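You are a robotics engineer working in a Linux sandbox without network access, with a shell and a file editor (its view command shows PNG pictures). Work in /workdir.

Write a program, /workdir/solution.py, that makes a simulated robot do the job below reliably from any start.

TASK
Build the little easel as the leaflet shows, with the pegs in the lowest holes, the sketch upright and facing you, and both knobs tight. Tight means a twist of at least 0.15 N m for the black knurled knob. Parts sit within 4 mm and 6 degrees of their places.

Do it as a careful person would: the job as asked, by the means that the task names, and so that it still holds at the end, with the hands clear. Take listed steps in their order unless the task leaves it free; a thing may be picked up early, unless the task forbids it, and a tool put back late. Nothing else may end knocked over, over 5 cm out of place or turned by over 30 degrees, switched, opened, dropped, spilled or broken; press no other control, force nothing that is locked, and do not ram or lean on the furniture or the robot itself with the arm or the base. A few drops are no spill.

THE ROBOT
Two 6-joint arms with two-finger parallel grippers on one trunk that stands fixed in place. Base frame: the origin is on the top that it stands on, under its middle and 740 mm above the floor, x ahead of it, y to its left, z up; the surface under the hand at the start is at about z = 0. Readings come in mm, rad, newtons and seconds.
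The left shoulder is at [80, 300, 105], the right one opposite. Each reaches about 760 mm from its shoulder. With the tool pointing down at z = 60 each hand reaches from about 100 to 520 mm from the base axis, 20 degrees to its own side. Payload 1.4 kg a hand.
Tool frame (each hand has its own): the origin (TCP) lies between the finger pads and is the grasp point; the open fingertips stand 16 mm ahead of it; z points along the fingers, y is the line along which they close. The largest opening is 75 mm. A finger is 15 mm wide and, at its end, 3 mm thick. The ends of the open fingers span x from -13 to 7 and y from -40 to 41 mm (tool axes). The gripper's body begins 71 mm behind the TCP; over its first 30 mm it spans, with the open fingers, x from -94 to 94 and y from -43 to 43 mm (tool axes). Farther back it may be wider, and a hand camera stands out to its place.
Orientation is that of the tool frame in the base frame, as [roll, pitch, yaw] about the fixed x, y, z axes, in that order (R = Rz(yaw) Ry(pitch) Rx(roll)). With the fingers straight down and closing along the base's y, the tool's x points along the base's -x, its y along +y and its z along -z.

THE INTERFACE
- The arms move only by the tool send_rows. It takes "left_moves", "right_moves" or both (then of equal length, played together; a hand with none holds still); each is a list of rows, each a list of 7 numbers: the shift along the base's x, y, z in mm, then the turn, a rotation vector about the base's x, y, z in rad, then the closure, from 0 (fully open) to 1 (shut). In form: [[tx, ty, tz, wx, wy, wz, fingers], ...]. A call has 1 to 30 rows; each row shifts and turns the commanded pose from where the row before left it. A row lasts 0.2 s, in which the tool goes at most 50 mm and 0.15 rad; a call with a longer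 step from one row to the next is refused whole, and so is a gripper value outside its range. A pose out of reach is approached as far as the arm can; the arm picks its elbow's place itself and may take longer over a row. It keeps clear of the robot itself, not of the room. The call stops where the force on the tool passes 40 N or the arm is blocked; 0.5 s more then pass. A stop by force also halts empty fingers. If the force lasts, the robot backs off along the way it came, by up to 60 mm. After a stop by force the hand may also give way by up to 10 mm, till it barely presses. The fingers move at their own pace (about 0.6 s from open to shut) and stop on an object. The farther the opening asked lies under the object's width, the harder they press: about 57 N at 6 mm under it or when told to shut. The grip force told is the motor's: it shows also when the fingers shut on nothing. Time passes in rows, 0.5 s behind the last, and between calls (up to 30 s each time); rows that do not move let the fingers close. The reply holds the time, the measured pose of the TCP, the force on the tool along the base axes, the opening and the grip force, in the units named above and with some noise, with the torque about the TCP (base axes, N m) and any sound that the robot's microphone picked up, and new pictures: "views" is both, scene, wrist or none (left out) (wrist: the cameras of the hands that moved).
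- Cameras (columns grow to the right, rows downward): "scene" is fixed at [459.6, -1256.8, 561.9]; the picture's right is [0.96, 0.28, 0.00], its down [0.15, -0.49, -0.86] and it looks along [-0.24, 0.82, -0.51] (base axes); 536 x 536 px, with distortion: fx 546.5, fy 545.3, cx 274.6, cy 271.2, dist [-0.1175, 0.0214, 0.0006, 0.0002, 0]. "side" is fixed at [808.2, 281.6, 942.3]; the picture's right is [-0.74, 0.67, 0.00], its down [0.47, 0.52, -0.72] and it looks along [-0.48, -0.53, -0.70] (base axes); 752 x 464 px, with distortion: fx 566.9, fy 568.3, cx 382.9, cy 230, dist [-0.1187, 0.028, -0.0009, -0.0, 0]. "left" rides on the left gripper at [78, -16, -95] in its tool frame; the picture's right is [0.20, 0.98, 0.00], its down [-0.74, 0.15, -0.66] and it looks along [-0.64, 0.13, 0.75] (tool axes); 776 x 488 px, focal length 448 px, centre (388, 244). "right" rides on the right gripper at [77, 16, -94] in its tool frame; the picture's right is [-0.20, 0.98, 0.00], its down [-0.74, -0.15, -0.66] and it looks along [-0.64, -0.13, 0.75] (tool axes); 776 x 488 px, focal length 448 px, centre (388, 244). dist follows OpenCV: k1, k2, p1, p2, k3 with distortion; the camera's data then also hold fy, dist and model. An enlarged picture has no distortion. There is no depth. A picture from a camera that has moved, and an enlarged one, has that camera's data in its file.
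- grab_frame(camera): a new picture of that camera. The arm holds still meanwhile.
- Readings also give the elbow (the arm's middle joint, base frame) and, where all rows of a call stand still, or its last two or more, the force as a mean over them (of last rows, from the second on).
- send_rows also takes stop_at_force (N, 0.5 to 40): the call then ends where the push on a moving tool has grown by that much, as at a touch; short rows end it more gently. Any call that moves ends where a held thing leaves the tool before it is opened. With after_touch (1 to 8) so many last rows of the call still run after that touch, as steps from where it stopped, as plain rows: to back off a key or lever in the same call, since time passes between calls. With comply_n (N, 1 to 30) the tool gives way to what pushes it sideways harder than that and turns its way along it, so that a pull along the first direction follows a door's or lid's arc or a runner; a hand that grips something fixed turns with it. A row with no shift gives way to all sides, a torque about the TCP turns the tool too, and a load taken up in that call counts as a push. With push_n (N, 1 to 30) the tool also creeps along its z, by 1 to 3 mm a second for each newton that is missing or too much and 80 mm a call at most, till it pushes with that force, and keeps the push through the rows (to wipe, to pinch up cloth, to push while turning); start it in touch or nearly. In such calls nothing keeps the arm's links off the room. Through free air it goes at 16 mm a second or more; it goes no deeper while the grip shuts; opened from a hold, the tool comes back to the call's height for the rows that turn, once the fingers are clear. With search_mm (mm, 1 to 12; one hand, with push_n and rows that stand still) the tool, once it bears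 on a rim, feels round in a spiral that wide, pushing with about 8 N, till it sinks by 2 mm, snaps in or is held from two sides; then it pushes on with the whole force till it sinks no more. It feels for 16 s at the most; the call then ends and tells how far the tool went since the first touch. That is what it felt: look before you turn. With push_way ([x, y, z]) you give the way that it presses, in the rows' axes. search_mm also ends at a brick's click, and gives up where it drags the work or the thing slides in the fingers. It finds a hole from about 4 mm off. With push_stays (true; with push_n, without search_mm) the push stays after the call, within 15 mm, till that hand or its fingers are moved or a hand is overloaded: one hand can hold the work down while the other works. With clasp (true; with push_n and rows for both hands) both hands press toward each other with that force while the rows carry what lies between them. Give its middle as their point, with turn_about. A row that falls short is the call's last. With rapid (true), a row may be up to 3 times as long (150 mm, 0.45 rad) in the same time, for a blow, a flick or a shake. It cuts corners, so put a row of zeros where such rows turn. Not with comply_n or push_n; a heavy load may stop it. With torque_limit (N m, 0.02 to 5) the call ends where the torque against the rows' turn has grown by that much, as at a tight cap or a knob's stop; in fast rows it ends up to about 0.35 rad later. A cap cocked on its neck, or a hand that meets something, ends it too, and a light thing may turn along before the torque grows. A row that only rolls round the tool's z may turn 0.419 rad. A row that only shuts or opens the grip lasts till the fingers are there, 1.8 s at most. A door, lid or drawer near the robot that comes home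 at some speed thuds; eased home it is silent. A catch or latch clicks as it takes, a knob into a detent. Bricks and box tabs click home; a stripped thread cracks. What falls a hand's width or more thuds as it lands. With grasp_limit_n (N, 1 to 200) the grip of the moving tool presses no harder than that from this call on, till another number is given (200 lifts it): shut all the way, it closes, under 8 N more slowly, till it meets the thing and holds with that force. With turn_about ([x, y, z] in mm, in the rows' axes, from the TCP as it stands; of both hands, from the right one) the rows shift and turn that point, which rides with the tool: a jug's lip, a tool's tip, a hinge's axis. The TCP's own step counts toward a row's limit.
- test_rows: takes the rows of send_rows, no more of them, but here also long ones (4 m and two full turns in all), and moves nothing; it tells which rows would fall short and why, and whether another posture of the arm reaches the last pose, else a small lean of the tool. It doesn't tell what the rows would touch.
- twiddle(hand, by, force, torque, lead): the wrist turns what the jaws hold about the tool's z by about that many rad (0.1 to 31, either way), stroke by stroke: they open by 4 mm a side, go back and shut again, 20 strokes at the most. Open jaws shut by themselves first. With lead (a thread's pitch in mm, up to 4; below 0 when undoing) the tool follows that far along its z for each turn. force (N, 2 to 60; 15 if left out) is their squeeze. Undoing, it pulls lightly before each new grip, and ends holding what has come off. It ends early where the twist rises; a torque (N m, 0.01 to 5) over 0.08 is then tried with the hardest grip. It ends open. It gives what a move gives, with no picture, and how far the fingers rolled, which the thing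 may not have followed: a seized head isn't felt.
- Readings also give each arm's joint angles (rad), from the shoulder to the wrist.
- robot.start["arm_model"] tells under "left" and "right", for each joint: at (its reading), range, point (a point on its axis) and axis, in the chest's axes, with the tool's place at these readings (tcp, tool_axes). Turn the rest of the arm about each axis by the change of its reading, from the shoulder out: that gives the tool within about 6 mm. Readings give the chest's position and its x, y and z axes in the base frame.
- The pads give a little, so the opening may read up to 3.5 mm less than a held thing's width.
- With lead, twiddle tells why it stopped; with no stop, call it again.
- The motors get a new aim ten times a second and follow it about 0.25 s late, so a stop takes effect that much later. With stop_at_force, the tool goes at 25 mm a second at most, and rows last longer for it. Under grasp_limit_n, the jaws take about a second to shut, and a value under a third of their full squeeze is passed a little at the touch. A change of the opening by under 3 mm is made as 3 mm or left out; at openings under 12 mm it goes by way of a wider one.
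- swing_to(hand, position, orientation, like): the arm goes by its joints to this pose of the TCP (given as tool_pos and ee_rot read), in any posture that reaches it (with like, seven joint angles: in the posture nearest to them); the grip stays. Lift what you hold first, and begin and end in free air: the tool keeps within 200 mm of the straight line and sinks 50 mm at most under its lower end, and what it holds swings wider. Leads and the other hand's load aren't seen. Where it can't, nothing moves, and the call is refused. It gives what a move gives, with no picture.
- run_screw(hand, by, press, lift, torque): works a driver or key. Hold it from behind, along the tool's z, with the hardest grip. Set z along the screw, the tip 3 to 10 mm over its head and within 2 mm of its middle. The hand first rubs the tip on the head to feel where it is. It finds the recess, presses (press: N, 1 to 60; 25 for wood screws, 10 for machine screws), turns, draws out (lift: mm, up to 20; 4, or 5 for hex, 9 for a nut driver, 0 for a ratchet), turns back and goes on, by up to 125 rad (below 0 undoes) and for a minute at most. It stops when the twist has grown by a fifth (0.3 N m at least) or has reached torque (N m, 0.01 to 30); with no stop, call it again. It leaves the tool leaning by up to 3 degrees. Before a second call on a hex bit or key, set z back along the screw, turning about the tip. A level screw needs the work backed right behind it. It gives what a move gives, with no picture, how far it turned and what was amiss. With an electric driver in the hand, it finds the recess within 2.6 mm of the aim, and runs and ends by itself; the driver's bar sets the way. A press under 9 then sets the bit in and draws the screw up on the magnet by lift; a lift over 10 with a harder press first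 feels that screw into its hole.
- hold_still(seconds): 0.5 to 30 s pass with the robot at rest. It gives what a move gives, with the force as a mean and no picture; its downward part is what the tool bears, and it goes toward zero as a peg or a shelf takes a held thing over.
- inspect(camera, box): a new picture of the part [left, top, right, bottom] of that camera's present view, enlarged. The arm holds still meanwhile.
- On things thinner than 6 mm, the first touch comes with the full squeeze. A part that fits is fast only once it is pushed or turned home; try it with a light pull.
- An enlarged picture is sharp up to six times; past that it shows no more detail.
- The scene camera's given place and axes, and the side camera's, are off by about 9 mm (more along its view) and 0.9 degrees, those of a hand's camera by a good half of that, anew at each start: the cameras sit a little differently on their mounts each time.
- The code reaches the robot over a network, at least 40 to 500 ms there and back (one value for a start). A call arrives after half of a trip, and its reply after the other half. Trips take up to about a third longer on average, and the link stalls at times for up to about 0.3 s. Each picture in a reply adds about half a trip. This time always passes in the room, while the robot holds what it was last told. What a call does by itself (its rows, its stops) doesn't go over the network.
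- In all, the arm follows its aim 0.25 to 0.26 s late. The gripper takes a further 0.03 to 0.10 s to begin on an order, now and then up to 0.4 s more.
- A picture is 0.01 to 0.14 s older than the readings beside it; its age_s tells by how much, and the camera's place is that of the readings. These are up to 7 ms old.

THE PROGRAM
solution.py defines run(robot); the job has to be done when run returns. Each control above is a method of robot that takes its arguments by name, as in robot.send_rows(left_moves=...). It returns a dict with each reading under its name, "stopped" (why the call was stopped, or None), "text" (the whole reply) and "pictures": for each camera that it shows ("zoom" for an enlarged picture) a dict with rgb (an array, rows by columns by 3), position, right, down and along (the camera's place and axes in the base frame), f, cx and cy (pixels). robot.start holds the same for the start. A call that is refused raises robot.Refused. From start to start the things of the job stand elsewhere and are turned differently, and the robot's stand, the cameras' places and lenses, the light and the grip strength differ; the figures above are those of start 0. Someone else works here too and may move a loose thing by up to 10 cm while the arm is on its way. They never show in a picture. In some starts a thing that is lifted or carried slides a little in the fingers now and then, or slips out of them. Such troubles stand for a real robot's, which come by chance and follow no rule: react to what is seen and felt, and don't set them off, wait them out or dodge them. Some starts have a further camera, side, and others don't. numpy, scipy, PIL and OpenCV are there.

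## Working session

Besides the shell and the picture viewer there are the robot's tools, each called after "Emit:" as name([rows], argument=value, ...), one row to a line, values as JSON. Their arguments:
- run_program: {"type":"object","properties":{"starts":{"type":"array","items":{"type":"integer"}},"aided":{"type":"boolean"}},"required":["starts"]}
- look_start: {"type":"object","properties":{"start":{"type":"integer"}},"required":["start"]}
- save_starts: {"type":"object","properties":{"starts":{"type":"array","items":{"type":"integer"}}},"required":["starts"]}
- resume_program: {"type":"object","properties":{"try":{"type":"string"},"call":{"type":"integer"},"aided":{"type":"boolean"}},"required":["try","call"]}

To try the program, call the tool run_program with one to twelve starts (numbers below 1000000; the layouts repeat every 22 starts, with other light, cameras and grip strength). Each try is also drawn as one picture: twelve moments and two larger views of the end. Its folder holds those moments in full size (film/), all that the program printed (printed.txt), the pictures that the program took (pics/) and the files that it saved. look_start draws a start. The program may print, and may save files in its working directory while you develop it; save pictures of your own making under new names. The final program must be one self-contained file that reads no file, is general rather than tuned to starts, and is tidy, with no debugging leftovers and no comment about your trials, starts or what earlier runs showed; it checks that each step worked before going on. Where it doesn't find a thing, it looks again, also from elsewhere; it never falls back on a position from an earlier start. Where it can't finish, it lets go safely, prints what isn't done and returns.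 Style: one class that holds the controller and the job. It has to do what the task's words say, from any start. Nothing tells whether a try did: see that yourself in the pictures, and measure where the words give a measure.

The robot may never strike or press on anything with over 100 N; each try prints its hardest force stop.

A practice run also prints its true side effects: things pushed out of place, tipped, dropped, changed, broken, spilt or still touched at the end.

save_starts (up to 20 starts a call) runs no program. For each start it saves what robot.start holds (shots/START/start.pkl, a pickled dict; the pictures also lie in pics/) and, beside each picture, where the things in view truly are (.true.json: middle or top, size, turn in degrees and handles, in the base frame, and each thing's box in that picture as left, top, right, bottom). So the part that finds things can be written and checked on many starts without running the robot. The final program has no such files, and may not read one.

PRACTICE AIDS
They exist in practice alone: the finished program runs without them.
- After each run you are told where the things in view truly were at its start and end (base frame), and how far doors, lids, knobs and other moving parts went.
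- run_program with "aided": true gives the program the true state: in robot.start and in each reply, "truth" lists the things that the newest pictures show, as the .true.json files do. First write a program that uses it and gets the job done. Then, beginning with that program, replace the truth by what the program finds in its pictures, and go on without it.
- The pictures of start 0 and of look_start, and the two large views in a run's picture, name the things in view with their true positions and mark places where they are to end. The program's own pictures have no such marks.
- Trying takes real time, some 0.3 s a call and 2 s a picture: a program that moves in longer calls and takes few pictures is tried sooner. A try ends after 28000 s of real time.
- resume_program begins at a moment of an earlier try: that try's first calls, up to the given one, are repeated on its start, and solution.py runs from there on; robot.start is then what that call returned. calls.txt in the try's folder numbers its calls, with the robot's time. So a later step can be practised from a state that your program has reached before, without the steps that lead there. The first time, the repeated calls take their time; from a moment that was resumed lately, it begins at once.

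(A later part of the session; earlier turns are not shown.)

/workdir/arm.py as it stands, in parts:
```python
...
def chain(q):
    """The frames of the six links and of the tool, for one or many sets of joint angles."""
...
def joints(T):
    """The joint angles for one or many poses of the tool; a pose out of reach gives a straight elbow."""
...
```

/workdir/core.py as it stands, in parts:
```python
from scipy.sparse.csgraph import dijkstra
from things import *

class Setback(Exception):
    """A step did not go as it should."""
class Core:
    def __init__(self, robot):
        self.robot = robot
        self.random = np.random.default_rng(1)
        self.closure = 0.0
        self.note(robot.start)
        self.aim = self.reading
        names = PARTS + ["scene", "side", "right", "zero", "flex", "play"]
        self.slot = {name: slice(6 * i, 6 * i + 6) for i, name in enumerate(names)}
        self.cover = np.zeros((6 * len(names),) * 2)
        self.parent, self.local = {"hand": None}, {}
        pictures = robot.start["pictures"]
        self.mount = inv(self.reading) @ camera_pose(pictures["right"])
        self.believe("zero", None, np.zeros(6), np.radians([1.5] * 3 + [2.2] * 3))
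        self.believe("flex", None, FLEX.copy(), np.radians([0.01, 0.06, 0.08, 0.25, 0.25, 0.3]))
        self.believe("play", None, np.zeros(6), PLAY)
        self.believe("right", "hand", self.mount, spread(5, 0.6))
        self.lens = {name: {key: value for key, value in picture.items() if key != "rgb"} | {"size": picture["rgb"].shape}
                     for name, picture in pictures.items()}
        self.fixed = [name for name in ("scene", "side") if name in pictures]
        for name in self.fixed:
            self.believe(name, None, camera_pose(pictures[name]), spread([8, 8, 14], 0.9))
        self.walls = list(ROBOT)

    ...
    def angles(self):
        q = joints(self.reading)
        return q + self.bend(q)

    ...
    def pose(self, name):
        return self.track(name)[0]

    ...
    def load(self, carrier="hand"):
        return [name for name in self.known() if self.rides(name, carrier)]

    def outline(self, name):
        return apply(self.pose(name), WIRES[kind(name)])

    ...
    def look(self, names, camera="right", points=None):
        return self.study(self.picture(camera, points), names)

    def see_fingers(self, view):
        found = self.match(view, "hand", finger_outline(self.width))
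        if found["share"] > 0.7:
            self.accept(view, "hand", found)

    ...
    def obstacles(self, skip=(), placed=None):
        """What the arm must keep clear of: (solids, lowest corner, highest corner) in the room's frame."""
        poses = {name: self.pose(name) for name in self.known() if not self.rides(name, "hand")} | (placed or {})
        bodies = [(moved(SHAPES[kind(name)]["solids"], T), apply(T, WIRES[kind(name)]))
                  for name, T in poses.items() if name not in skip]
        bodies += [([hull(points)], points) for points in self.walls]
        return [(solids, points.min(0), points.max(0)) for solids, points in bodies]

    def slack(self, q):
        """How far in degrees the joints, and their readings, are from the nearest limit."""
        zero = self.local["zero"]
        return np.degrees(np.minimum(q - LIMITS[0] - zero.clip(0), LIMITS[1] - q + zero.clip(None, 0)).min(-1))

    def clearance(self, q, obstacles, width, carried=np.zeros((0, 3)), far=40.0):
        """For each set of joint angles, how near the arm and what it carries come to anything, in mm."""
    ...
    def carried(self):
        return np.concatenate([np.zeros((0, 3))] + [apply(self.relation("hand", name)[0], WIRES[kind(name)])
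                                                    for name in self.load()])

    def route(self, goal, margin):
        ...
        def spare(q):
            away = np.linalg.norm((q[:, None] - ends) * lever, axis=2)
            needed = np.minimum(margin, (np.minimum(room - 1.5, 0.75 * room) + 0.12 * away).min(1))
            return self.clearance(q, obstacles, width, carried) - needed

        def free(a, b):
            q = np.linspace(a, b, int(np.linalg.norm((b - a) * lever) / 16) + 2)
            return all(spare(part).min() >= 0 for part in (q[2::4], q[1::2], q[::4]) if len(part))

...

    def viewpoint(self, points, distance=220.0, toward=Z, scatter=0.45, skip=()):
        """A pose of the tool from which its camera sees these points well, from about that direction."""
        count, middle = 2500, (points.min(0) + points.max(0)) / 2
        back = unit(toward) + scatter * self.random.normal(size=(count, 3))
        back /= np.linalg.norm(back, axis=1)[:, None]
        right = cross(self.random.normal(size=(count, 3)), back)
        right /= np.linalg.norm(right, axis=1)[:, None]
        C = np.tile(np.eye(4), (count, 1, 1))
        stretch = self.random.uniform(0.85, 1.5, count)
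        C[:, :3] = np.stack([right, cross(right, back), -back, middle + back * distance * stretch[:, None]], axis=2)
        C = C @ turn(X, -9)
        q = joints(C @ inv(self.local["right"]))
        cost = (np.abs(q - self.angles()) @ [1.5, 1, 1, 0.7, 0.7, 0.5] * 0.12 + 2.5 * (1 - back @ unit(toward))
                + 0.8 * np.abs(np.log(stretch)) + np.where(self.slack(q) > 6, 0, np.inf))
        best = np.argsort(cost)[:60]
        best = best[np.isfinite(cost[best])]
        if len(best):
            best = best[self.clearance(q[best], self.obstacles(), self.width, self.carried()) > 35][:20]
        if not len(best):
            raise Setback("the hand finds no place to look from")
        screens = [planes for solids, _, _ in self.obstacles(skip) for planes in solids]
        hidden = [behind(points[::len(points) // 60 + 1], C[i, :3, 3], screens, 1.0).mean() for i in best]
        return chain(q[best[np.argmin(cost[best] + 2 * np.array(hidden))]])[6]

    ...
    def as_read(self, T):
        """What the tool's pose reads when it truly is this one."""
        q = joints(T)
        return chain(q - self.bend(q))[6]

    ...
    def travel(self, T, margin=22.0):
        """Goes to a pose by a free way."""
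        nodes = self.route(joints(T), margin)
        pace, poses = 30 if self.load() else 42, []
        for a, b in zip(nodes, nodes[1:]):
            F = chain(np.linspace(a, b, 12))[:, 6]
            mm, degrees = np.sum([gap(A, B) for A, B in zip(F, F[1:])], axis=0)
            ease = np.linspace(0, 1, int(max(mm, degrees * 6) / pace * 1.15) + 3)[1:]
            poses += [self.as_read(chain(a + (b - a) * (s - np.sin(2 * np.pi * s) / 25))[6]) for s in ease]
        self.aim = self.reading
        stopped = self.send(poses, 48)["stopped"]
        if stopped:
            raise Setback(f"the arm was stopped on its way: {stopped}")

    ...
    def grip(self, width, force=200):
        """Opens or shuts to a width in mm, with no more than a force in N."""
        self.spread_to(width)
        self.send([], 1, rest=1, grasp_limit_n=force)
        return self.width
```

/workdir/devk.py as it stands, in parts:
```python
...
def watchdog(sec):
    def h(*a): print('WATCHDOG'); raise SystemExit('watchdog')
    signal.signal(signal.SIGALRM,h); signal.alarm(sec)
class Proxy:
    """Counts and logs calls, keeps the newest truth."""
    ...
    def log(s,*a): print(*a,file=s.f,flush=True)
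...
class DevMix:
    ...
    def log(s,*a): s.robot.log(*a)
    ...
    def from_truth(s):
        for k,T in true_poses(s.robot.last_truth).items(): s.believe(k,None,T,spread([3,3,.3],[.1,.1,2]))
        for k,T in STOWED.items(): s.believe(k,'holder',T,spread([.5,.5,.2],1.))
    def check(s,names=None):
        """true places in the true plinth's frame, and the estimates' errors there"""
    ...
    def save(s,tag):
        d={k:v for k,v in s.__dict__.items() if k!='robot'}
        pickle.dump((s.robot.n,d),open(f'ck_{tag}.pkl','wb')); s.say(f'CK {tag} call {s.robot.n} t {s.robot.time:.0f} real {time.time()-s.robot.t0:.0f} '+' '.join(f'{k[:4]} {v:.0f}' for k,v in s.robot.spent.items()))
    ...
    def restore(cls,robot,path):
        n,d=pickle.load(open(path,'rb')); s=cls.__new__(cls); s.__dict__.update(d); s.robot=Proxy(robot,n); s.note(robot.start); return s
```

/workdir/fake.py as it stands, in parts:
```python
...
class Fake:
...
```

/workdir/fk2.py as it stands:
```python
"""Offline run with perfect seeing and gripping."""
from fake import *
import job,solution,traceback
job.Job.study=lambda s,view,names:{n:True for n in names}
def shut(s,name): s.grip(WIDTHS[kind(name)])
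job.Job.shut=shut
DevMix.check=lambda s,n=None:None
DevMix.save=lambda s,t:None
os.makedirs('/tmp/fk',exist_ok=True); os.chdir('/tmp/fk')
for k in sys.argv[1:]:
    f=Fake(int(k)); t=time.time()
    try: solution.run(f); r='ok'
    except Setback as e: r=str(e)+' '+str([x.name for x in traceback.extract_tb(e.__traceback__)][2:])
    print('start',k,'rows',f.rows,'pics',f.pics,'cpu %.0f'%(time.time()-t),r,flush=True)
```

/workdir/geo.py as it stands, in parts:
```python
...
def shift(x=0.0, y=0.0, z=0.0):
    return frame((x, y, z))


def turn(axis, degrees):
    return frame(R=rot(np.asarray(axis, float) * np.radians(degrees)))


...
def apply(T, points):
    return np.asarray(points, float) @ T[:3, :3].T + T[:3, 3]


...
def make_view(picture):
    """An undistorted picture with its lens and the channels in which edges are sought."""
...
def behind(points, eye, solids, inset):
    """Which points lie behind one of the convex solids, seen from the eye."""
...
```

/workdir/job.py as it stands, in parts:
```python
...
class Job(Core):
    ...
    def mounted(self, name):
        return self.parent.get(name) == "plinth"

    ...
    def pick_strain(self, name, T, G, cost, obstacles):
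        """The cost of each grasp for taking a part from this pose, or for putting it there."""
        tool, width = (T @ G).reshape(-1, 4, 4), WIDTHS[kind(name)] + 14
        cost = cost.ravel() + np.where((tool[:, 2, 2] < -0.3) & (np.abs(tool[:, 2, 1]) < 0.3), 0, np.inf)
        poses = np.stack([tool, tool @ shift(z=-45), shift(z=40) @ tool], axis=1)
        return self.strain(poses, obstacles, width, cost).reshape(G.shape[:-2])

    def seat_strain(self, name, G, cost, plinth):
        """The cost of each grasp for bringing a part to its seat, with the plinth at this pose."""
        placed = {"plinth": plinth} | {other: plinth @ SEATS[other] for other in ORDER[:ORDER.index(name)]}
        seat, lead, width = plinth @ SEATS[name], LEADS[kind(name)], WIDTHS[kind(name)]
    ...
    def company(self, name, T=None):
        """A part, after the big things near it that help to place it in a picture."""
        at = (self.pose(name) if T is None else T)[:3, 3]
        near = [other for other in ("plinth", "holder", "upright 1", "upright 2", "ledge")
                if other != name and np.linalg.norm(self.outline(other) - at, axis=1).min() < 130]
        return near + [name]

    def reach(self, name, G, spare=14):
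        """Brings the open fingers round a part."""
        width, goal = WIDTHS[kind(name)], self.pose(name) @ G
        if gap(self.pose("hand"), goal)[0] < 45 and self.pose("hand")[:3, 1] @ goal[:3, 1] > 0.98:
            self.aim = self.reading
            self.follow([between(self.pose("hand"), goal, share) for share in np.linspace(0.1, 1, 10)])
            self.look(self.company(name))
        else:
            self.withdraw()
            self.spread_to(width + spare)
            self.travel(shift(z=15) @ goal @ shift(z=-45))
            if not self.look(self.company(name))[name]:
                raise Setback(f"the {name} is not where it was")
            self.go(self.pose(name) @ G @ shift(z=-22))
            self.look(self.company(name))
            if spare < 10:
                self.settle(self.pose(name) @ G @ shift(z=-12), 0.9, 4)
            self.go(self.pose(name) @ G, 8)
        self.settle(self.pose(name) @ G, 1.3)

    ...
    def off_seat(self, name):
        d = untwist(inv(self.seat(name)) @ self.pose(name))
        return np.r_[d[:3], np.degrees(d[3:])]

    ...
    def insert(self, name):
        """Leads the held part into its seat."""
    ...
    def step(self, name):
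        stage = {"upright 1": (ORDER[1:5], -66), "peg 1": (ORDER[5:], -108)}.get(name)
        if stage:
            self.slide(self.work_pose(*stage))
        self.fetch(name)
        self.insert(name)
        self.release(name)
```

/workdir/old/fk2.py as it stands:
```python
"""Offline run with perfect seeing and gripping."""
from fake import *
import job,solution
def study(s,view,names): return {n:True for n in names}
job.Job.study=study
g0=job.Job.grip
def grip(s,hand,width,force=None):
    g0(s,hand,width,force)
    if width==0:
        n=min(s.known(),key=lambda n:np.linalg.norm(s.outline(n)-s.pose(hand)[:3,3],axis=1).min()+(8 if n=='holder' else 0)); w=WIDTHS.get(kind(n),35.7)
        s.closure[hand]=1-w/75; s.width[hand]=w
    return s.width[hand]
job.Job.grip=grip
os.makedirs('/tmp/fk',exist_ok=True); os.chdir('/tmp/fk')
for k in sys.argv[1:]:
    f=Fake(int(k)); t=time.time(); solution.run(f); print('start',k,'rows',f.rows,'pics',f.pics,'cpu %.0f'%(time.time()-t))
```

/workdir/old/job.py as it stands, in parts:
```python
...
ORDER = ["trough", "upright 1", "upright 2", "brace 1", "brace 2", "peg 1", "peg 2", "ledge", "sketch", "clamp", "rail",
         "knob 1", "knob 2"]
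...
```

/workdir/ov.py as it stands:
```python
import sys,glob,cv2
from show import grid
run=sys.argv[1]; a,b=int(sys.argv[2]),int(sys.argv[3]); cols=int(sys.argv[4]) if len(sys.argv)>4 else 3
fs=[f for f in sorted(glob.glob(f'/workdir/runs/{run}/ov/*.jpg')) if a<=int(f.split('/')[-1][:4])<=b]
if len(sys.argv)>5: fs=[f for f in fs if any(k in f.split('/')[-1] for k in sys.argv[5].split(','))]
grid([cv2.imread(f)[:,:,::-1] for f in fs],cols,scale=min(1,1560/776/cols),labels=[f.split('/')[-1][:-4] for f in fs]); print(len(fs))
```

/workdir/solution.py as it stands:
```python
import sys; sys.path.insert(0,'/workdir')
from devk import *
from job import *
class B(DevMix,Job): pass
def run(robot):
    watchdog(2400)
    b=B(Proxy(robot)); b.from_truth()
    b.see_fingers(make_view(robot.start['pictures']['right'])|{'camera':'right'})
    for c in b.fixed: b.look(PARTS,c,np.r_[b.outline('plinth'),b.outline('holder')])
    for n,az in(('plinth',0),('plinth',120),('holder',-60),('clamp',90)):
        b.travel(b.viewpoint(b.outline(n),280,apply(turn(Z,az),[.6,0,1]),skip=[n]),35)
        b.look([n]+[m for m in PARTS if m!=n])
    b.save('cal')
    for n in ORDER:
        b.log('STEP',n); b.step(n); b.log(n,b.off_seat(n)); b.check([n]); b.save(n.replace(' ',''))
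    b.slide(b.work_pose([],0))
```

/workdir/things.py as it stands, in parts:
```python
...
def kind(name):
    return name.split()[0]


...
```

View /workdir/start0/pics/000_scene.png

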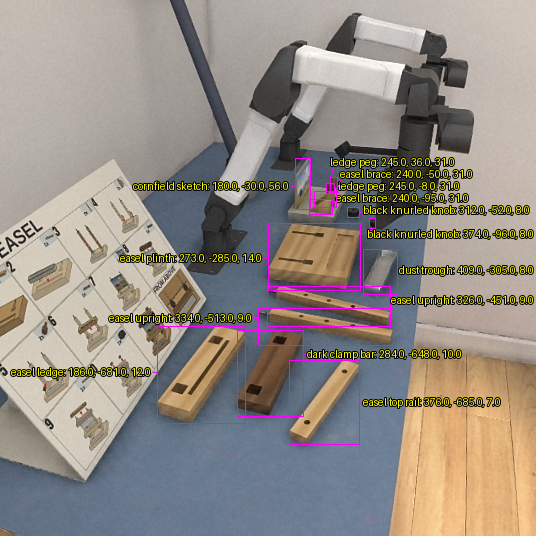

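View /workdir/start0/pics/000_side.png

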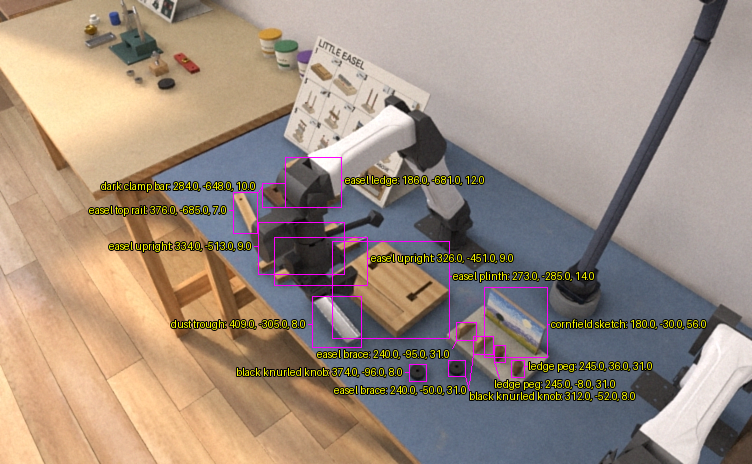

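```bash
cd /workdir; cat > dbg.py <<'E'
from fake import *
import job,solution,traceback
job.Job.study=lambda s,view,names:{n:True for n in names}
def shut(s,name): s.grip(WIDTHS[kind(name)])
job.Job.shut=shut
DevMix.check=lambda s,n=None:None
DevMix.save=lambda s,t:None
orig=job.Job.route
def route(s,goal,margin):
    try: return orig(s,goal,margin)
    except Setback:
        ends=np.array([s.angles(),goal]); w=max(s.width,75*(1-s.closure))
        print('ends',np.degrees(ends),'slack',s.slack(ends),'room',s.clearance(ends,s.obstacles(),w,s.carried()),w)
        print(chain(ends)[:,6]); print(s.pose('plinth'))
        raise
job.Job.route=route
os.makedirs('/tmp/fk',exist_ok=True); os.chdir('/tmp/fk')
solution.run(Fake(int(sys.argv[1])))
E
time python3 dbg.py 0 2>&1 | tail -30
```

```text
  [  -0.88   -0.     -0.47  121.75]
  [   0.      0.      0.      1.  ]]]
[[   0.53    0.85    0.    381.84]
 [  -0.85    0.53    0.   -254.86]
 [   0.      0.      1.      0.  ]
 [   0.      0.      0.      1.  ]]
Traceback (most recent call last):
  File "/workdir/dbg.py", line 18, in <module>
    solution.run(Fake(int(sys.argv[1])))
    ~~~~~~~~~~~~^^^^^^^^^^^^^^^^^^^^^^^^
  File "/workdir/solution.py", line 15, in run
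    b.log('STEP',n); b.step(n); b.log(n,b.off_seat(n)); b.check([n]); b.save(n.replace(' ',''))
                     ~~~~~~^^^
  File "/workdir/job.py", line 309, in step
    self.slide(self.work_pose(*stage))
    ~~~~~~~~~~^^^^^^^^^^^^^^^^^^^^^^^^
  File "/workdir/job.py", line 292, in slide
    self.reach(name, G, spare)
    ~~~~~~~~~~^^^^^^^^^^^^^^^^
  File "/workdir/job.py", line 108, in reach
    self.travel(shift(z=15) @ goal @ shift(z=-45))
    ~~~~~~~~~~~^^^^^^^^^^^^^^^^^^^^^^^^^^^^^^^^^^^
  File "/workdir/core.py", line 339, in travel
    nodes = self.route(joints(T), margin)
  File "/workdir/dbg.py", line 10, in route
    try: return orig(s,goal,margin)
                ~~~~^^^^^^^^^^^^^^^
  File "/workdir/core.py", line 286, in route
    raise Setback("the arm finds no free way")
core.Setback: the arm finds no free way
real	0m27.207s
user	0m25.833s
sys	0m1.445s
```

```bash
cd /workdir; python3 dbg.py 0 2>&1 | head -14
```

```text
ends [[ 36.83  22.07  94.73  68.55  47.75  97.2 ]
 [-33.22 -40.71 146.3   36.15 -53.29 -45.48]] slack [19.39 28.53] room [21.02 22.59] 32.00000000000001
[[[  -0.35    0.85    0.39  396.68]
  [   0.57    0.53   -0.63 -165.58]
  [  -0.74   -0.     -0.67   74.65]
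  [   0.      0.      0.      1.  ]]

 [[  -0.4    -0.53    0.75  289.4 ]
  [  -0.25    0.85    0.47 -312.62]
  [  -0.88   -0.     -0.47  121.75]
  [   0.      0.      0.      1.  ]]]
[[   0.53    0.85    0.    381.84]
 [  -0.85    0.53    0.   -254.86]
 [   0.      0.      1.      0.  ]
```

```bash
cd /workdir; python3 - <<'E'
s=open('core.py').read()
a=s.index("        def free(a, b):"); b=s.index("    def viewpoint(")
new='''        def extend(a, b):
            """How far toward b the way from a is free."""
            q = np.linspace(a, b, int(np.linalg.norm((b - a) * lever) / 16) + 2)
            for first in range(1, len(q), 12):
                blocked = np.flatnonzero(spare(q[first:first + 12]) < 0)
                if len(blocked):
                    return q[max(first + blocked[0] - 2, 0)]
            return b

        T = chain(ends)[:, 6]
        targets = [joints(shift(z=up) @ T[end] @ shift(z=-back)) for up, back in ((40, 0), (0, 45), (70, 45)) for end in (0, 1)]
        trees, path = [[[ends[0]]], [[ends[1]]]], list(ends) if extend(*ends) is not None and (extend(*ends) == goal).all() else None
        for attempt in range(0 if path else 500):
            lift = self.random.normal(size=6) * [0.5, 0.7, 0.7, 1, 0.7, 1] - [0, 0.7, 0.7, 0.7, 0, 0]
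            target = ends[0] + self.random.uniform() * (goal - ends[0]) + min(0.2 + attempt / 100, 0.8) * lift
            target = np.clip(targets[attempt] if attempt < len(targets) else target, LIMITS[0] + 0.1, LIMITS[1] - 0.1)
            for tree in (trees[attempt % 2], trees[1 - attempt % 2]):
                branch = min(tree, key=lambda branch: np.linalg.norm((branch[-1] - target) * lever))
                target = extend(branch[-1], target)
                tree.append(branch + [target])
            if (trees[0][-1][-1] == trees[1][-1][-1]).all():
                path = trees[0][-1] + trees[1][-1][-2::-1]
                break
        if not path:
            raise Setback("the arm finds no free way")
        for attempt in range(30 if len(path) > 2 else 0):
            length = np.r_[0, np.linalg.norm(np.diff(path, axis=0) * lever, axis=1).cumsum()]
            places = length[np.sort(self.random.choice(len(path), 2, False))] if attempt % 3 else np.sort(self.random.uniform(0, length[-1], 2))
            a, b = np.array([np.interp(places, length, column) for column in np.transpose(path)]).T
            if np.linalg.norm((b - a) * lever) < np.ptp(places) - 8 and (extend(a, b) == b).all():
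                path = [q for q, at in zip(path, length) if at < places[0]] + [a, b] + [q for q, at in zip(path, length) if at > places[1]]
        return path

'''
new=new.replace("list(ends) if extend(*ends) is not None and (extend(*ends) == goal).all() else None","list(ends) if (extend(*ends) == goal).all() else None")
s=s[:a]+new+s[b:]
s=s.replace("from scipy.sparse.csgraph import dijkstra\n","")
a=s.index("        pace, poses = 30 if"); b=s.index("        self.aim = self.reading\n        stopped")
s=s[:a]+'''        q = np.concatenate([np.linspace(a, b, 10) for a, b in zip(nodes, nodes[1:])])
        F = chain(q)[:, 6]
        length = np.r_[0, np.cumsum([max(np.multiply(gap(A, B), (1, 6))) for A, B in zip(F, F[1:])])]
        share = np.linspace(0, 1, int(length[-1] / (26 if self.load() else 36)) + 3)[1:]
        places = length[-1] * (share - np.sin(2 * np.pi * share) / 14)
        poses = [self.as_read(T) for T in chain(np.array([np.interp(places, length, column) for column in q.T]).T)[:, 6]]
'''+s[b:]
open('core.py','w').write(s)
E
time python3 fk2.py 0 1 2 3
```

```text
start 0 rows 2073 pics 149 cpu 27 the easel cannot be held to turn it ['slide']
start 1 rows 2088 pics 149 cpu 24 the easel cannot be held to turn it ['slide']
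start 2 rows 2039 pics 146 cpu 22 the easel cannot be held to turn it ['slide']
start 3 rows 2068 pics 149 cpu 26 the easel cannot be held to turn it ['slide']
real	1m41.343s
user	1m47.718s
sys	0m5.353s
```

```bash
cd /workdir; sed -i 's/^    b.slide(b.work_pose(\[\],0))/    #b.slide(b.work_pose([],0))/' solution.py; (python3 fk2.py $(seq 4 21) > /tmp/fk_all.txt 2>&1 &) ; python3 - <<'E'
import json,glob,numpy as np
for s in range(22):
    seen={}
    for f in glob.glob(f'shots/{s}/pics/*.true.json'):
        for t in json.load(open(f))['things']: seen[(t['name'],tuple(t['centre']))]=t
    o={}
    for (n,c),t in seen.items(): o.setdefault(n,[]).append(t)
    if s==0: print({n:v[0]['size'] for n,v in o.items()})
    f=lambda n:' '.join(f"({t['centre'][0]:.0f},{t['centre'][1]:.0f})@{t['yaw']:.0f}" for t in o.get(n,[]))
    lf=[n for n in o if 'leaf' in n or 'instr' in n]
    print(s,'leaf',f(lf[0]) if lf else None,'ledge',f('easel ledge'),'clamp',f('dark clamp bar'),'rail',f('easel top rail'),'sk',f('cornfield sketch'),'pl',f('easel plinth'))
E
```

```text
{'easel plinth': [200.0, 153.0, 28.0], 'easel upright': [18.0, 18.0, 234.0], 'easel brace': [8.0, 50.0, 46.0], 'ledge peg': [18.0, 18.0, 55.0], 'dust trough': [150.0, 34.0, 16.0], 'easel ledge': [190.0, 51.0, 24.0], 'cornfield sketch': [130.0, 6.0, 100.0], 'dark clamp bar': [170.0, 48.0, 20.0], 'easel top rail': [170.0, 26.0, 14.0], 'black knurled knob': [30.0, 30.0, 16.0]}
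0 leaf None ledge (186,-681)@86 clamp (284,-648)@88 rail (376,-685)@75 sk (180,-30)@90 pl (273,-285)@92
1 leaf None ledge (245,-591)@85 clamp (329,-591)@83 rail (497,-587)@91 sk (230,20)@90 pl (247,-231)@80
2 leaf None ledge (187,-601)@98 clamp (290,-632)@105 rail (420,-623)@115 sk (230,20)@90 pl (255,-225)@66
3 leaf None ledge (104,-640)@76 clamp (257,-654)@121 rail (380,-665)@97 sk (180,-30)@90 pl (271,-272)@86
4 leaf (295,-582)@135 ledge (498,-417)@123 clamp (624,-344)@116 rail (698,-258)@135 sk (113,70)@135 pl (349,-46)@142
5 leaf None ledge (230,-586)@96 clamp (320,-619)@87 rail (419,-596)@80 sk (230,20)@90 pl (241,-248)@73
6 leaf None ledge (246,-584)@97 clamp (342,-578)@93 rail (413,-627)@98 sk (230,20)@90 pl (232,-235)@87
7 leaf None ledge (226,-577)@90 clamp (334,-638)@83 rail (438,-600)@117 sk (230,20)@90 pl (277,-263)@93
8 leaf None ledge (175,-643)@89 clamp (293,-680)@87 rail (394,-677)@70 sk (180,-30)@90 pl (228,-253)@100
9 leaf None ledge (195,-631)@93 clamp (286,-677)@89 rail (404,-635)@108 sk (180,-30)@90 pl (257,-316)@96
10 leaf None ledge (205,-635)@84 clamp (319,-631)@78 rail (500,-489)@91 sk (230,20)@90 pl (239,-239)@99
11 leaf None ledge (174,-692)@95 clamp (269,-686)@85 rail (351,-694)@87 sk (180,-30)@90 pl (247,-290)@69
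12 leaf None ledge (152,-683)@104 clamp (271,-677)@83 rail (416,-668)@69 sk (180,-30)@90 pl (264,-317)@91
13 leaf None ledge (158,-662)@86 clamp (259,-678)@105 rail (372,-691)@89 sk (180,-30)@90 pl (266,-313)@95
14 leaf None ledge (212,-607)@87 clamp (327,-608)@86 rail (471,-591)@73 sk (230,20)@90 pl (235,-226)@112
15 leaf None ledge (254,-588)@89 clamp (335,-600)@92 rail (439,-618)@87 sk (230,20)@90 pl (279,-232)@97
16 leaf None ledge (113,-632)@113 clamp (215,-647)@88 rail (372,-562)@88 sk (130,-30)@90 pl (216,-325)@90
17 leaf None ledge (171,-663)@90 clamp (271,-621)@99 rail (440,-594)@88 sk (180,-30)@90 pl (262,-284)@82
18 leaf None ledge (156,-675)@69 clamp (272,-648)@99 rail (421,-631)@78 sk (180,-30)@90 pl (261,-319)@92
19 leaf None ledge (205,-675)@90 clamp (285,-667)@84 rail (409,-607)@103 sk (180,-30)@90 pl (231,-253)@94
20 leaf None ledge (175,-629)@84 clamp (280,-655)@100 rail (375,-669)@84 sk (180,-30)@90 pl (234,-304)@72
21 leaf None ledge (150,-676)@68 clamp (274,-689)@102 rail (387,-660)@89 sk (180,-30)@90 pl (227,-298)@78
```

```bash
cd /workdir; python3 - <<'E'
import json,glob,numpy as np
for s in range(40):
    for f in glob.glob(f'shots/{s}/pics/*.true.json'):
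        for t in json.load(open(f))['things']:
            if 'leaf' in t['name']: print(s,f[-16:],t)
E
python3 - <<'E'
import cv2,numpy as np
ims=[cv2.imread(f'/workdir/shots/{s}/pics/000_scene.png') for s in (1,3,4,16,18,21)]
print([i.shape for i in ims])
ims=[cv2.resize(i,(520,520)) for i in ims]
cv2.imwrite('/workdir/m.png',np.vstack([np.hstack(ims[:3]),np.hstack(ims[3:])]))
E
```

```text
4 0_side.true.json {'name': 'easel leaflet', 'centre': [295.0, -582.0, 133.0], 'size': [420.0, 193.0, 265.0], 'yaw': 135.0, 'tilt': 0, 'foot_top_z': [0.0, 265.0], 'box': [120, 148, 308, 375]}
4 _scene.true.json {'name': 'easel leaflet', 'centre': [295.0, -582.0, 133.0], 'size': [420.0, 193.0, 265.0], 'yaw': 135.0, 'tilt': 0, 'foot_top_z': [0.0, 265.0], 'box': [2, 176, 194, 360]}
4 _right.true.json {'name': 'easel leaflet', 'centre': [295.0, -582.0, 133.0], 'size': [420.0, 193.0, 265.0], 'yaw': 135.0, 'tilt': 0, 'foot_top_z': [0.0, 265.0]}
4 0_left.true.json {'name': 'easel leaflet', 'centre': [295.0, -582.0, 133.0], 'size': [420.0, 193.0, 265.0], 'yaw': 135.0, 'tilt': 0, 'foot_top_z': [0.0, 265.0]}
26 0_side.true.json {'name': 'easel leaflet', 'centre': [295.0, -582.0, 133.0], 'size': [420.0, 193.0, 265.0], 'yaw': 135.0, 'tilt': 0, 'foot_top_z': [0.0, 265.0], 'box': [114, 124, 308, 338]}
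26 _scene.true.json {'name': 'easel leaflet', 'centre': [295.0, -582.0, 133.0], 'size': [420.0, 193.0, 265.0], 'yaw': 135.0, 'tilt': 0, 'foot_top_z': [0.0, 265.0], 'box': [18, 178, 209, 352]}
26 _right.true.json {'name': 'easel leaflet', 'centre': [295.0, -582.0, 133.0], 'size': [420.0, 193.0, 265.0], 'yaw': 135.0, 'tilt': 0, 'foot_top_z': [0.0, 265.0]}
26 0_left.true.json {'name': 'easel leaflet', 'centre': [295.0, -582.0, 133.0], 'size': [420.0, 193.0, 265.0], 'yaw': 135.0, 'tilt': 0, 'foot_top_z': [0.0, 265.0]}
[(536, 536, 3), (536, 536, 3), (536, 536, 3), (536, 536, 3), (536, 536, 3), (536, 536, 3)]
```

View /workdir/m.png

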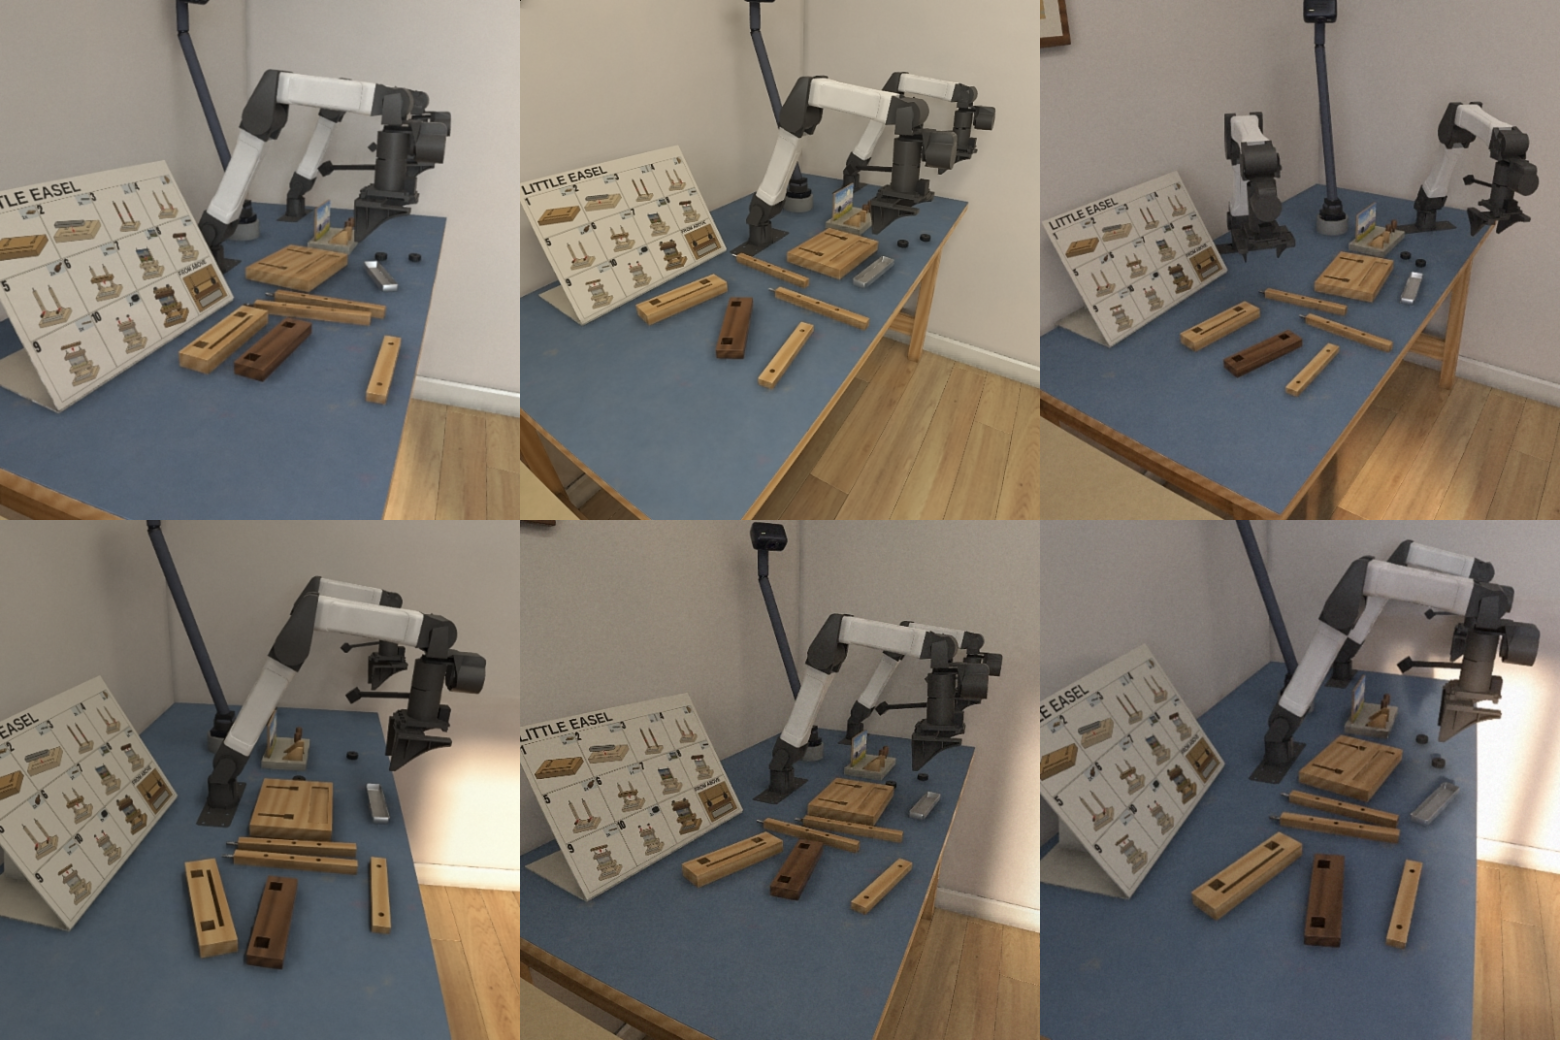

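Emit:
run_program(starts=[0], aided=true)

```text
start 0: the program crashed; ended at 181 s after 108 calls; force stops 0; side effects: none; picture: runs/017_start0/film.png
truly, at the start (base frame, mm): easel plinth middle [273.0, -285.0, 14.0], turned 92.0 degrees; easel upright middle [326.0, -451.0, 9.0], turned 82.0 degrees; easel brace middle [240.0, -95.0, 31.0], turned 90.0 degrees; ledge peg middle [245.0, -8.0, 31.0], turned 90.0 degrees; easel upright middle [334.0, -513.0, 9.0], turned 88.0 degrees; easel brace middle [240.0, -50.0, 31.0], turned 90.0 degrees; ledge peg middle [245.0, 36.0, 31.0], turned 90.0 degrees; dust trough middle [409.0, -305.0, 8.0], turned 84.0 degrees; easel ledge middle [186.0, -681.0, 12.0], turned 86.0 degrees; cornfield sketch middle [180.0, -30.0, 56.0], turned 90.0 degrees; dark clamp bar middle [284.0, -648.0, 10.0], turned 88.0 degrees; easel top rail middle [376.0, -685.0, 7.0], turned 75.0 degrees; black knurled knob middle [374.0, -96.0, 8.0], turned 114.0 degrees; black knurled knob middle [312.0, -52.0, 8.0], turned 95.0 degrees
truly, at the end (base frame, mm): easel plinth middle [385.0, -264.0, 14.0], turned 33.0 degrees; easel upright middle [331.0, -292.0, 121.0], turned -147.0 degrees; easel brace middle [240.0, -95.0, 31.0], turned 90.0 degrees; ledge peg middle [245.0, -8.0, 31.0], turned 90.0 degrees; easel upright middle [432.0, -226.0, 121.0], turned -147.0 degrees; easel brace middle [240.0, -50.0, 31.0], turned 90.0 degrees; ledge peg middle [245.0, 36.0, 31.0], turned 90.0 degrees; dust trough middle [413.0, -305.0, 31.0], turned 33.0 degrees; easel ledge middle [186.0, -681.0, 12.0], turned 86.0 degrees; cornfield sketch middle [180.0, -30.0, 56.0], turned 90.0 degrees; dark clamp bar middle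 [284.0, -648.0, 10.0], turned 88.0 degrees; easel top rail middle [376.0, -685.0, 7.0], turned 75.0 degrees; black knurled knob middle [374.0, -96.0, 8.0], turned 114.0 degrees; black knurled knob middle [312.0, -52.0, 8.0], turned 95.0 degrees
CK cal call 10 t 24 real 35 insp 4 send 18 grab 6
trough TRUE[57.5  0.2 31. ] err[-0.6  1.  -0.1] yaw0 tilt0
CK trough call 33 t 53 real 81 insp 9 send 47 grab 15
upright 1 TRUE[ -0.3 -60.  121. ] err[ 0.7 -0.1  0.9] yaw-180 tilt0
CK upright1 call 81 t 126 real 218 insp 15 send 153 grab 33
upright 2 TRUE[  0.2  60.1 121. ] err[-0.2 -0.1  1. ] yaw-180 tilt0
CK upright2 call 105 t 168 real 295 insp 21 send 211 grab 42
Traceback (most recent call last):
  File "solution.py", line 15, in run
    b.log('STEP',n); b.step(n); b.log(n,b.off_seat(n)); b.check([n]); b.save(n.replace(' ',''))
                     ~~~~~~^^^
  File "/workdir/job.py", line 310, in step
    self.fetch(name)
    ~~~~~~~~~~^^^^^^
  File "/workdir/job.py", line 169, in fetch
    self.take(name, G, turned)
    ~~~~~~~~~^^^^^^^^^^^^^^^^^
  File "/workdir/job.py", line 124, in take
    self.reach(name, G)
    ~~~~~~~~~~^^^^^^^^^
  File "/workdir/job.py", line 110, in reach
    raise Setback(f"the {name} is not where it was")
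core.Setback: the brace 1 is not where it was
```

```bash
cd /workdir; tail -12 runs/017_start0/log.txt | cut -c1-220; grep -n "hover\|led in\|ways\|slide" runs/017_start0/log.txt; grep "brace\|peg" runs/017_start0/log.txt | head -30; python3 ov.py 017_start0 94 110 3; cat /tmp/fk_all.txt
```

```text
   see scene plinth: share 1.00 n 67 odds 0.6 d [0.2 0.  0. ] [0. 0. 0.]
   see scene upright 1: share 0.95 n 132 odds 0.8 d [ 0.1  0.2 -0. ] [-0.  0.  0.]
   see scene upright 2: share 0.96 n 134 odds 0.8 d [0.2 0.3 0.2] [-0.1  0.   0.1]
upright 2 [-0.16  0.11  0.96  0.06  0.09  0.16]
== upright 2 TRUE[  0.2  60.1 121. ] err[-0.2 -0.1  1. ] yaw-180 tilt0
== CK upright2 call 105 t 168 real 295 insp 21 send 211 grab 42
STEP brace 1
#106 t180 r 30r [-188.8   83.9   -7.5] [119.9 -42.5 -69.9] c0.71  -> [217.7 -95.8 101.8] F [1.8 3.  1.1] T [-0.12 -0.01  0.03] w 22.6 g 0.1 
#107 t181 r 2r [0. 0. 0.] [0. 0. 0.] c0.71  -> [218.4 -92.5 102. ] F [1.7 3.7 2.2] T [-0.11 -0.02 -0.01] w 22.6 g 0.0 
#108 grab_frame {'camera': 'right'}
   see right holder: share 1.00 n 8 odds 1.2 d [0.5 3.4 1.7] [ 0.6 -0.1 -0. ]
   see right brace 1: share 0.00 n 0 odds 0.0 d [ 0. -0. -0.] [0. 0. 0.]
116:ways [2.09 2.13 2.09 2.13]
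131:hover trough [ 0.2  -1.    0.96]
138:led in trough [ 0.91  0.61 -0.43 -0.17  0.08  0.13]
151:slide plinth 20 [ 381.84 -254.77  -58.  ] [-31.76  82.2   37.57]
185:ways [0.42 0.42]
201:hover upright 1 [ 0.6  -0.06 -0.26]
206:led in upright 1 [ 0.64  0.25 22.68 -1.02 -0.38  0.82]
212:hover upright 1 [2.44 0.13 2.88]
217:hover upright 1 [ 0.84 -0.31  0.25]
225:led in upright 1 [ 0.08 -0.21 11.28  0.42  1.32  0.1 ]
250:ways [0.42 0.42]
270:hover upright 2 [-0.11  0.24 -0.22]
276:led in upright 2 [ 0.27 -0.08 17.36 -1.06 -0.44  0.9 ]
   see scene brace 1: share 0.63 n 27 odds 0.5 d [-0.3 -0.2  0. ] [ 0.3  0.2 -0.1]
   see scene brace 2: share 0.85 n 27 odds 0.5 d [-0.  -0.2  0.2] [0.2 0.5 0.2]
   see scene peg 1: share 0.86 n 21 odds 0.2 d [ 0.1 -0.   0.1] [ 0.1 -0.  -0. ]
   see scene peg 2: share 0.96 n 26 odds 0.1 d [-0.1  0.1 -0. ] [-0. -0.  0.]
   see side brace 1: share 1.00 n 13 odds 0.1 d [-0.  0. -0.] [ 0.  0. -0.]
   see side brace 2: share 1.00 n 13 odds 0.1 d [-0.1  0.  -0. ] [-0. -0. -0.]
   see side peg 1: share 0.80 n 25 odds 0.2 d [-0.1 -0.   0.1] [-0. -0.  0.]
   see side peg 2: share 0.85 n 26 odds 0.2 d [-0.1 -0.  -0. ] [-0.  0.  0.]
   see right brace 1: share 0.75 n 8 odds 0.4 d [-0.1  0.   0.2] [-0.   0.1 -0.1]
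   see right brace 2: share 0.00 n 0 odds 0.0 d [0. 0. 0.] [0. 0. 0.]
   see right peg 1: share 0.00 n 0 odds 0.0 d [-0.  0. -0.] [0. 0. 0.]
   see right peg 2: share 0.00 n 0 odds 0.0 d [-0.  0.  0.] [0. 0. 0.]
   see right brace 1: share 0.00 n 0 odds 0.0 d [-0. -0.  0.] [0. 0. 0.]
   see right brace 2: share 0.00 n 0 odds 0.0 d [ 0. -0.  0.] [0. 0. 0.]
   see right peg 1: share 0.00 n 0 odds 0.0 d [-0.  0. -0.] [0. 0. 0.]
   see right peg 2: share 0.00 n 0 odds 0.0 d [0. 0. 0.] [0. 0. 0.]
   see right brace 1: share 1.00 n 17 odds 0.4 d [-0.1  0.2  0. ] [-0.1  0.1 -0.2]
   see right brace 2: share 0.94 n 16 odds 0.4 d [-0.1  0.   0. ] [ 0.1  0.1 -0.3]
   see right peg 1: share 0.85 n 27 odds 0.5 d [-0.2  0.   0. ] [-0.  -0.1  0. ]
   see right peg 2: share 0.89 n 27 odds 0.3 d [-0.1 -0.  -0.1] [ 0.1 -0.   0. ]
   see right brace 1: share 0.00 n 0 odds 0.0 d [-0.  0.  0.] [0. 0. 0.]
   see right brace 2: share 0.00 n 0 odds 0.0 d [ 0. -0. -0.] [0. 0. 0.]
   see right peg 1: share 0.00 n 0 odds 0.0 d [-0. -0.  0.] [0. 0. 0.]
   see right peg 2: share 0.00 n 0 odds 0.0 d [-0. -0. -0.] [0. 0. 0.]
STEP brace 1
   see right brace 1: share 0.00 n 0 odds 0.0 d [ 0. -0. -0.] [0. 0. 0.]
7
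start 4 rows 73 pics 6 cpu 1 no grasp on the trough suits ['step', 'fetch', 'plan']
start 5 rows 1959 pics 143 cpu 24 ok
start 6 rows 1970 pics 143 cpu 22 ok
start 7 rows 1928 pics 143 cpu 26 ok
start 8 rows 1905 pics 143 cpu 27 ok
start 9 rows 1924 pics 143 cpu 28 ok
start 10 rows 1908 pics 143 cpu 24 ok
start 11 rows 1935 pics 143 cpu 24 ok
start 12 rows 1938 pics 143 cpu 24 ok
start 13 rows 1944 pics 143 cpu 32 ok
start 14 rows 1952 pics 143 cpu 26 ok
start 15 rows 1952 pics 143 cpu 26 ok
start 16 rows 2085 pics 143 cpu 32 ok
start 17 rows 2002 pics 143 cpu 27 ok
start 18 rows 1937 pics 143 cpu 24 ok
```

View /workdir/m.png

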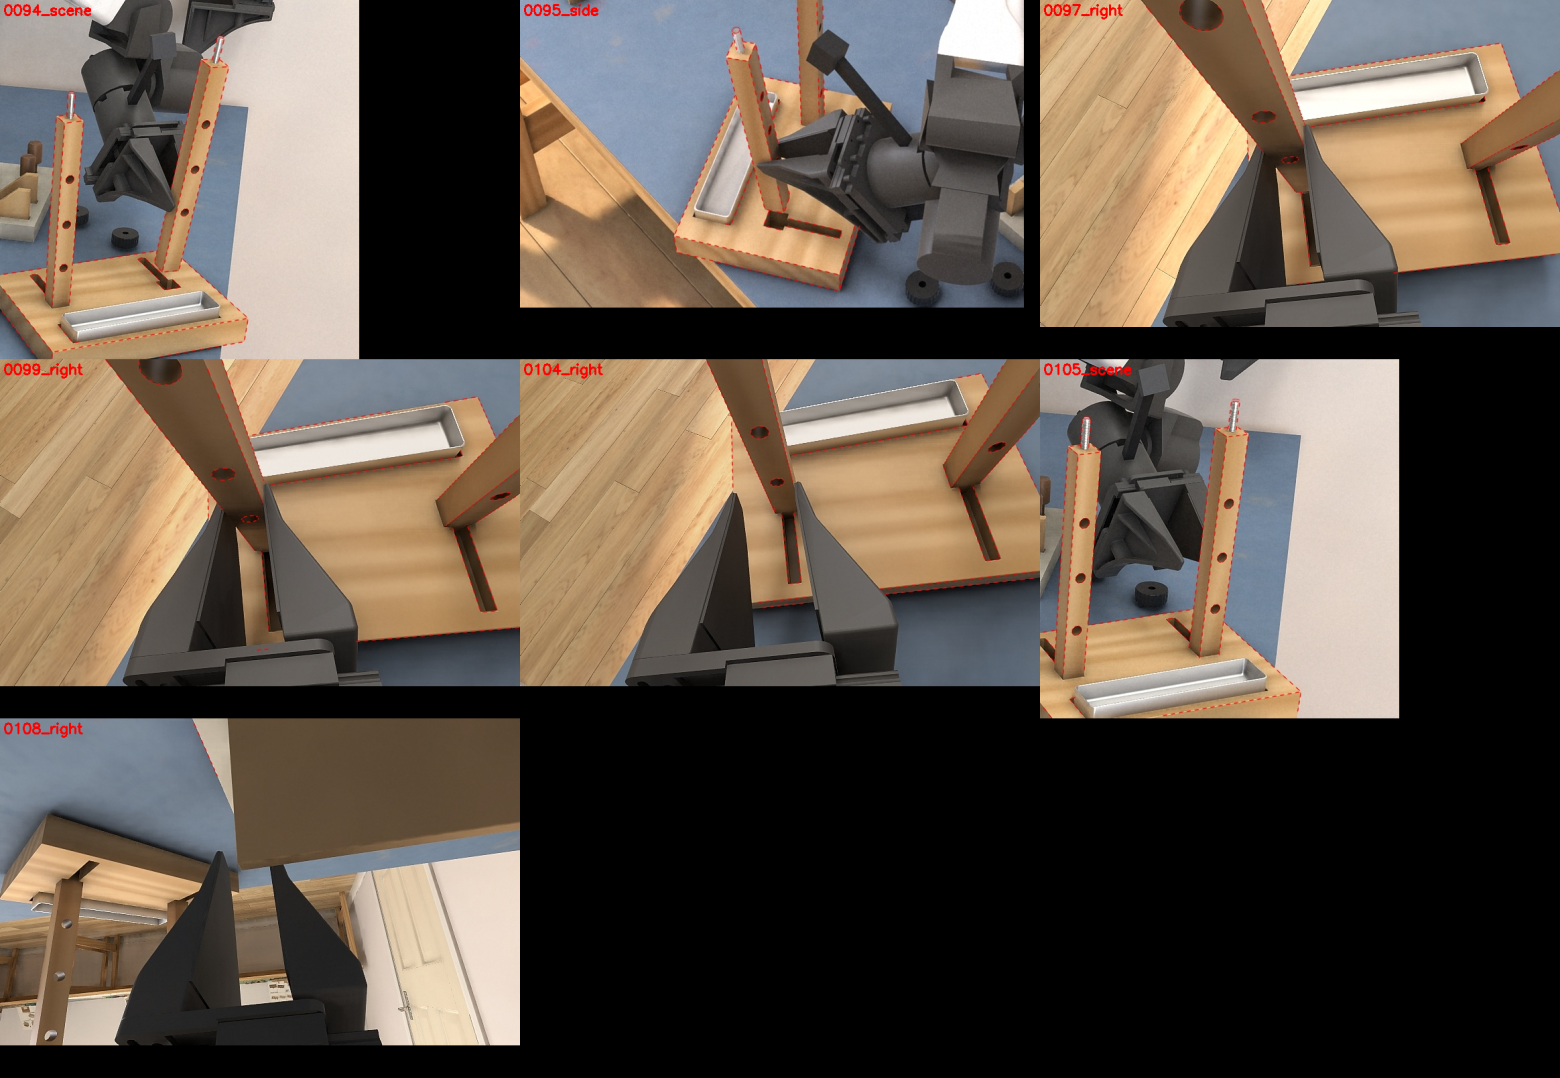

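```bash
cd /workdir; python3 - <<'E'
s=open('job.py').read()
s=s.replace('''        poses = np.stack([tool, tool @ shift(z=-45), shift(z=40) @ tool], axis=1)
        return''','''        poses = np.stack([tool, tool @ shift(z=-45), shift(z=40) @ tool], axis=1)
        if obstacles is not None:
            screens = [planes for solids, _, _ in obstacles for planes in solids]
            top = apply(T, WIRES[kind(name)]).mean(0) + 12 * Z
            cost += sum(4 * behind((poses[:, i] @ MOUNT)[:, :3, 3], top, screens, -8) for i in (0, 1))
        return''')
s=s.replace('''            if not self.look(self.company(name))[name]:
                raise''','''            if self.look(self.company(name))[name] is False:
                raise''')
open('job.py','w').write(s)
E
cat > solution.py <<'E'
import sys; sys.path.insert(0,'/workdir')
from devk import *
from job import *
class B(DevMix,Job): pass
RESUME='/workdir/runs/017_start0/ck_upright2.pkl'
def run(robot):
    watchdog(2400)
    if RESUME and robot.start.get('time_s',0)>1: b=B.restore(robot,RESUME)
    else:
        b=B(Proxy(robot)); b.from_truth()
        b.see_fingers(make_view(robot.start['pictures']['right'])|{'camera':'right'})
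        for c in b.fixed: b.look(PARTS,c,np.r_[b.outline('plinth'),b.outline('holder')])
        for n,az in(('plinth',0),('plinth',120),('holder',-60),('clamp',90)):
            b.travel(b.viewpoint(b.outline(n),280,apply(turn(Z,az),[.6,0,1]),skip=[n]),35)
            b.look([n]+[m for m in PARTS if m!=n])
        b.save('cal')
    for n in ORDER:
        if b.mounted(n): continue
        b.log('STEP',n); b.step(n); b.log(n,b.off_seat(n)); b.check([n]); b.save(n.replace(' ',''))
E
cat /tmp/fk_all.txt | tail -3
```

```text
start 18 rows 1937 pics 143 cpu 24 ok
start 19 rows 2059 pics 143 cpu 28 ok
start 20 rows 2020 pics 143 cpu 31 ok
```

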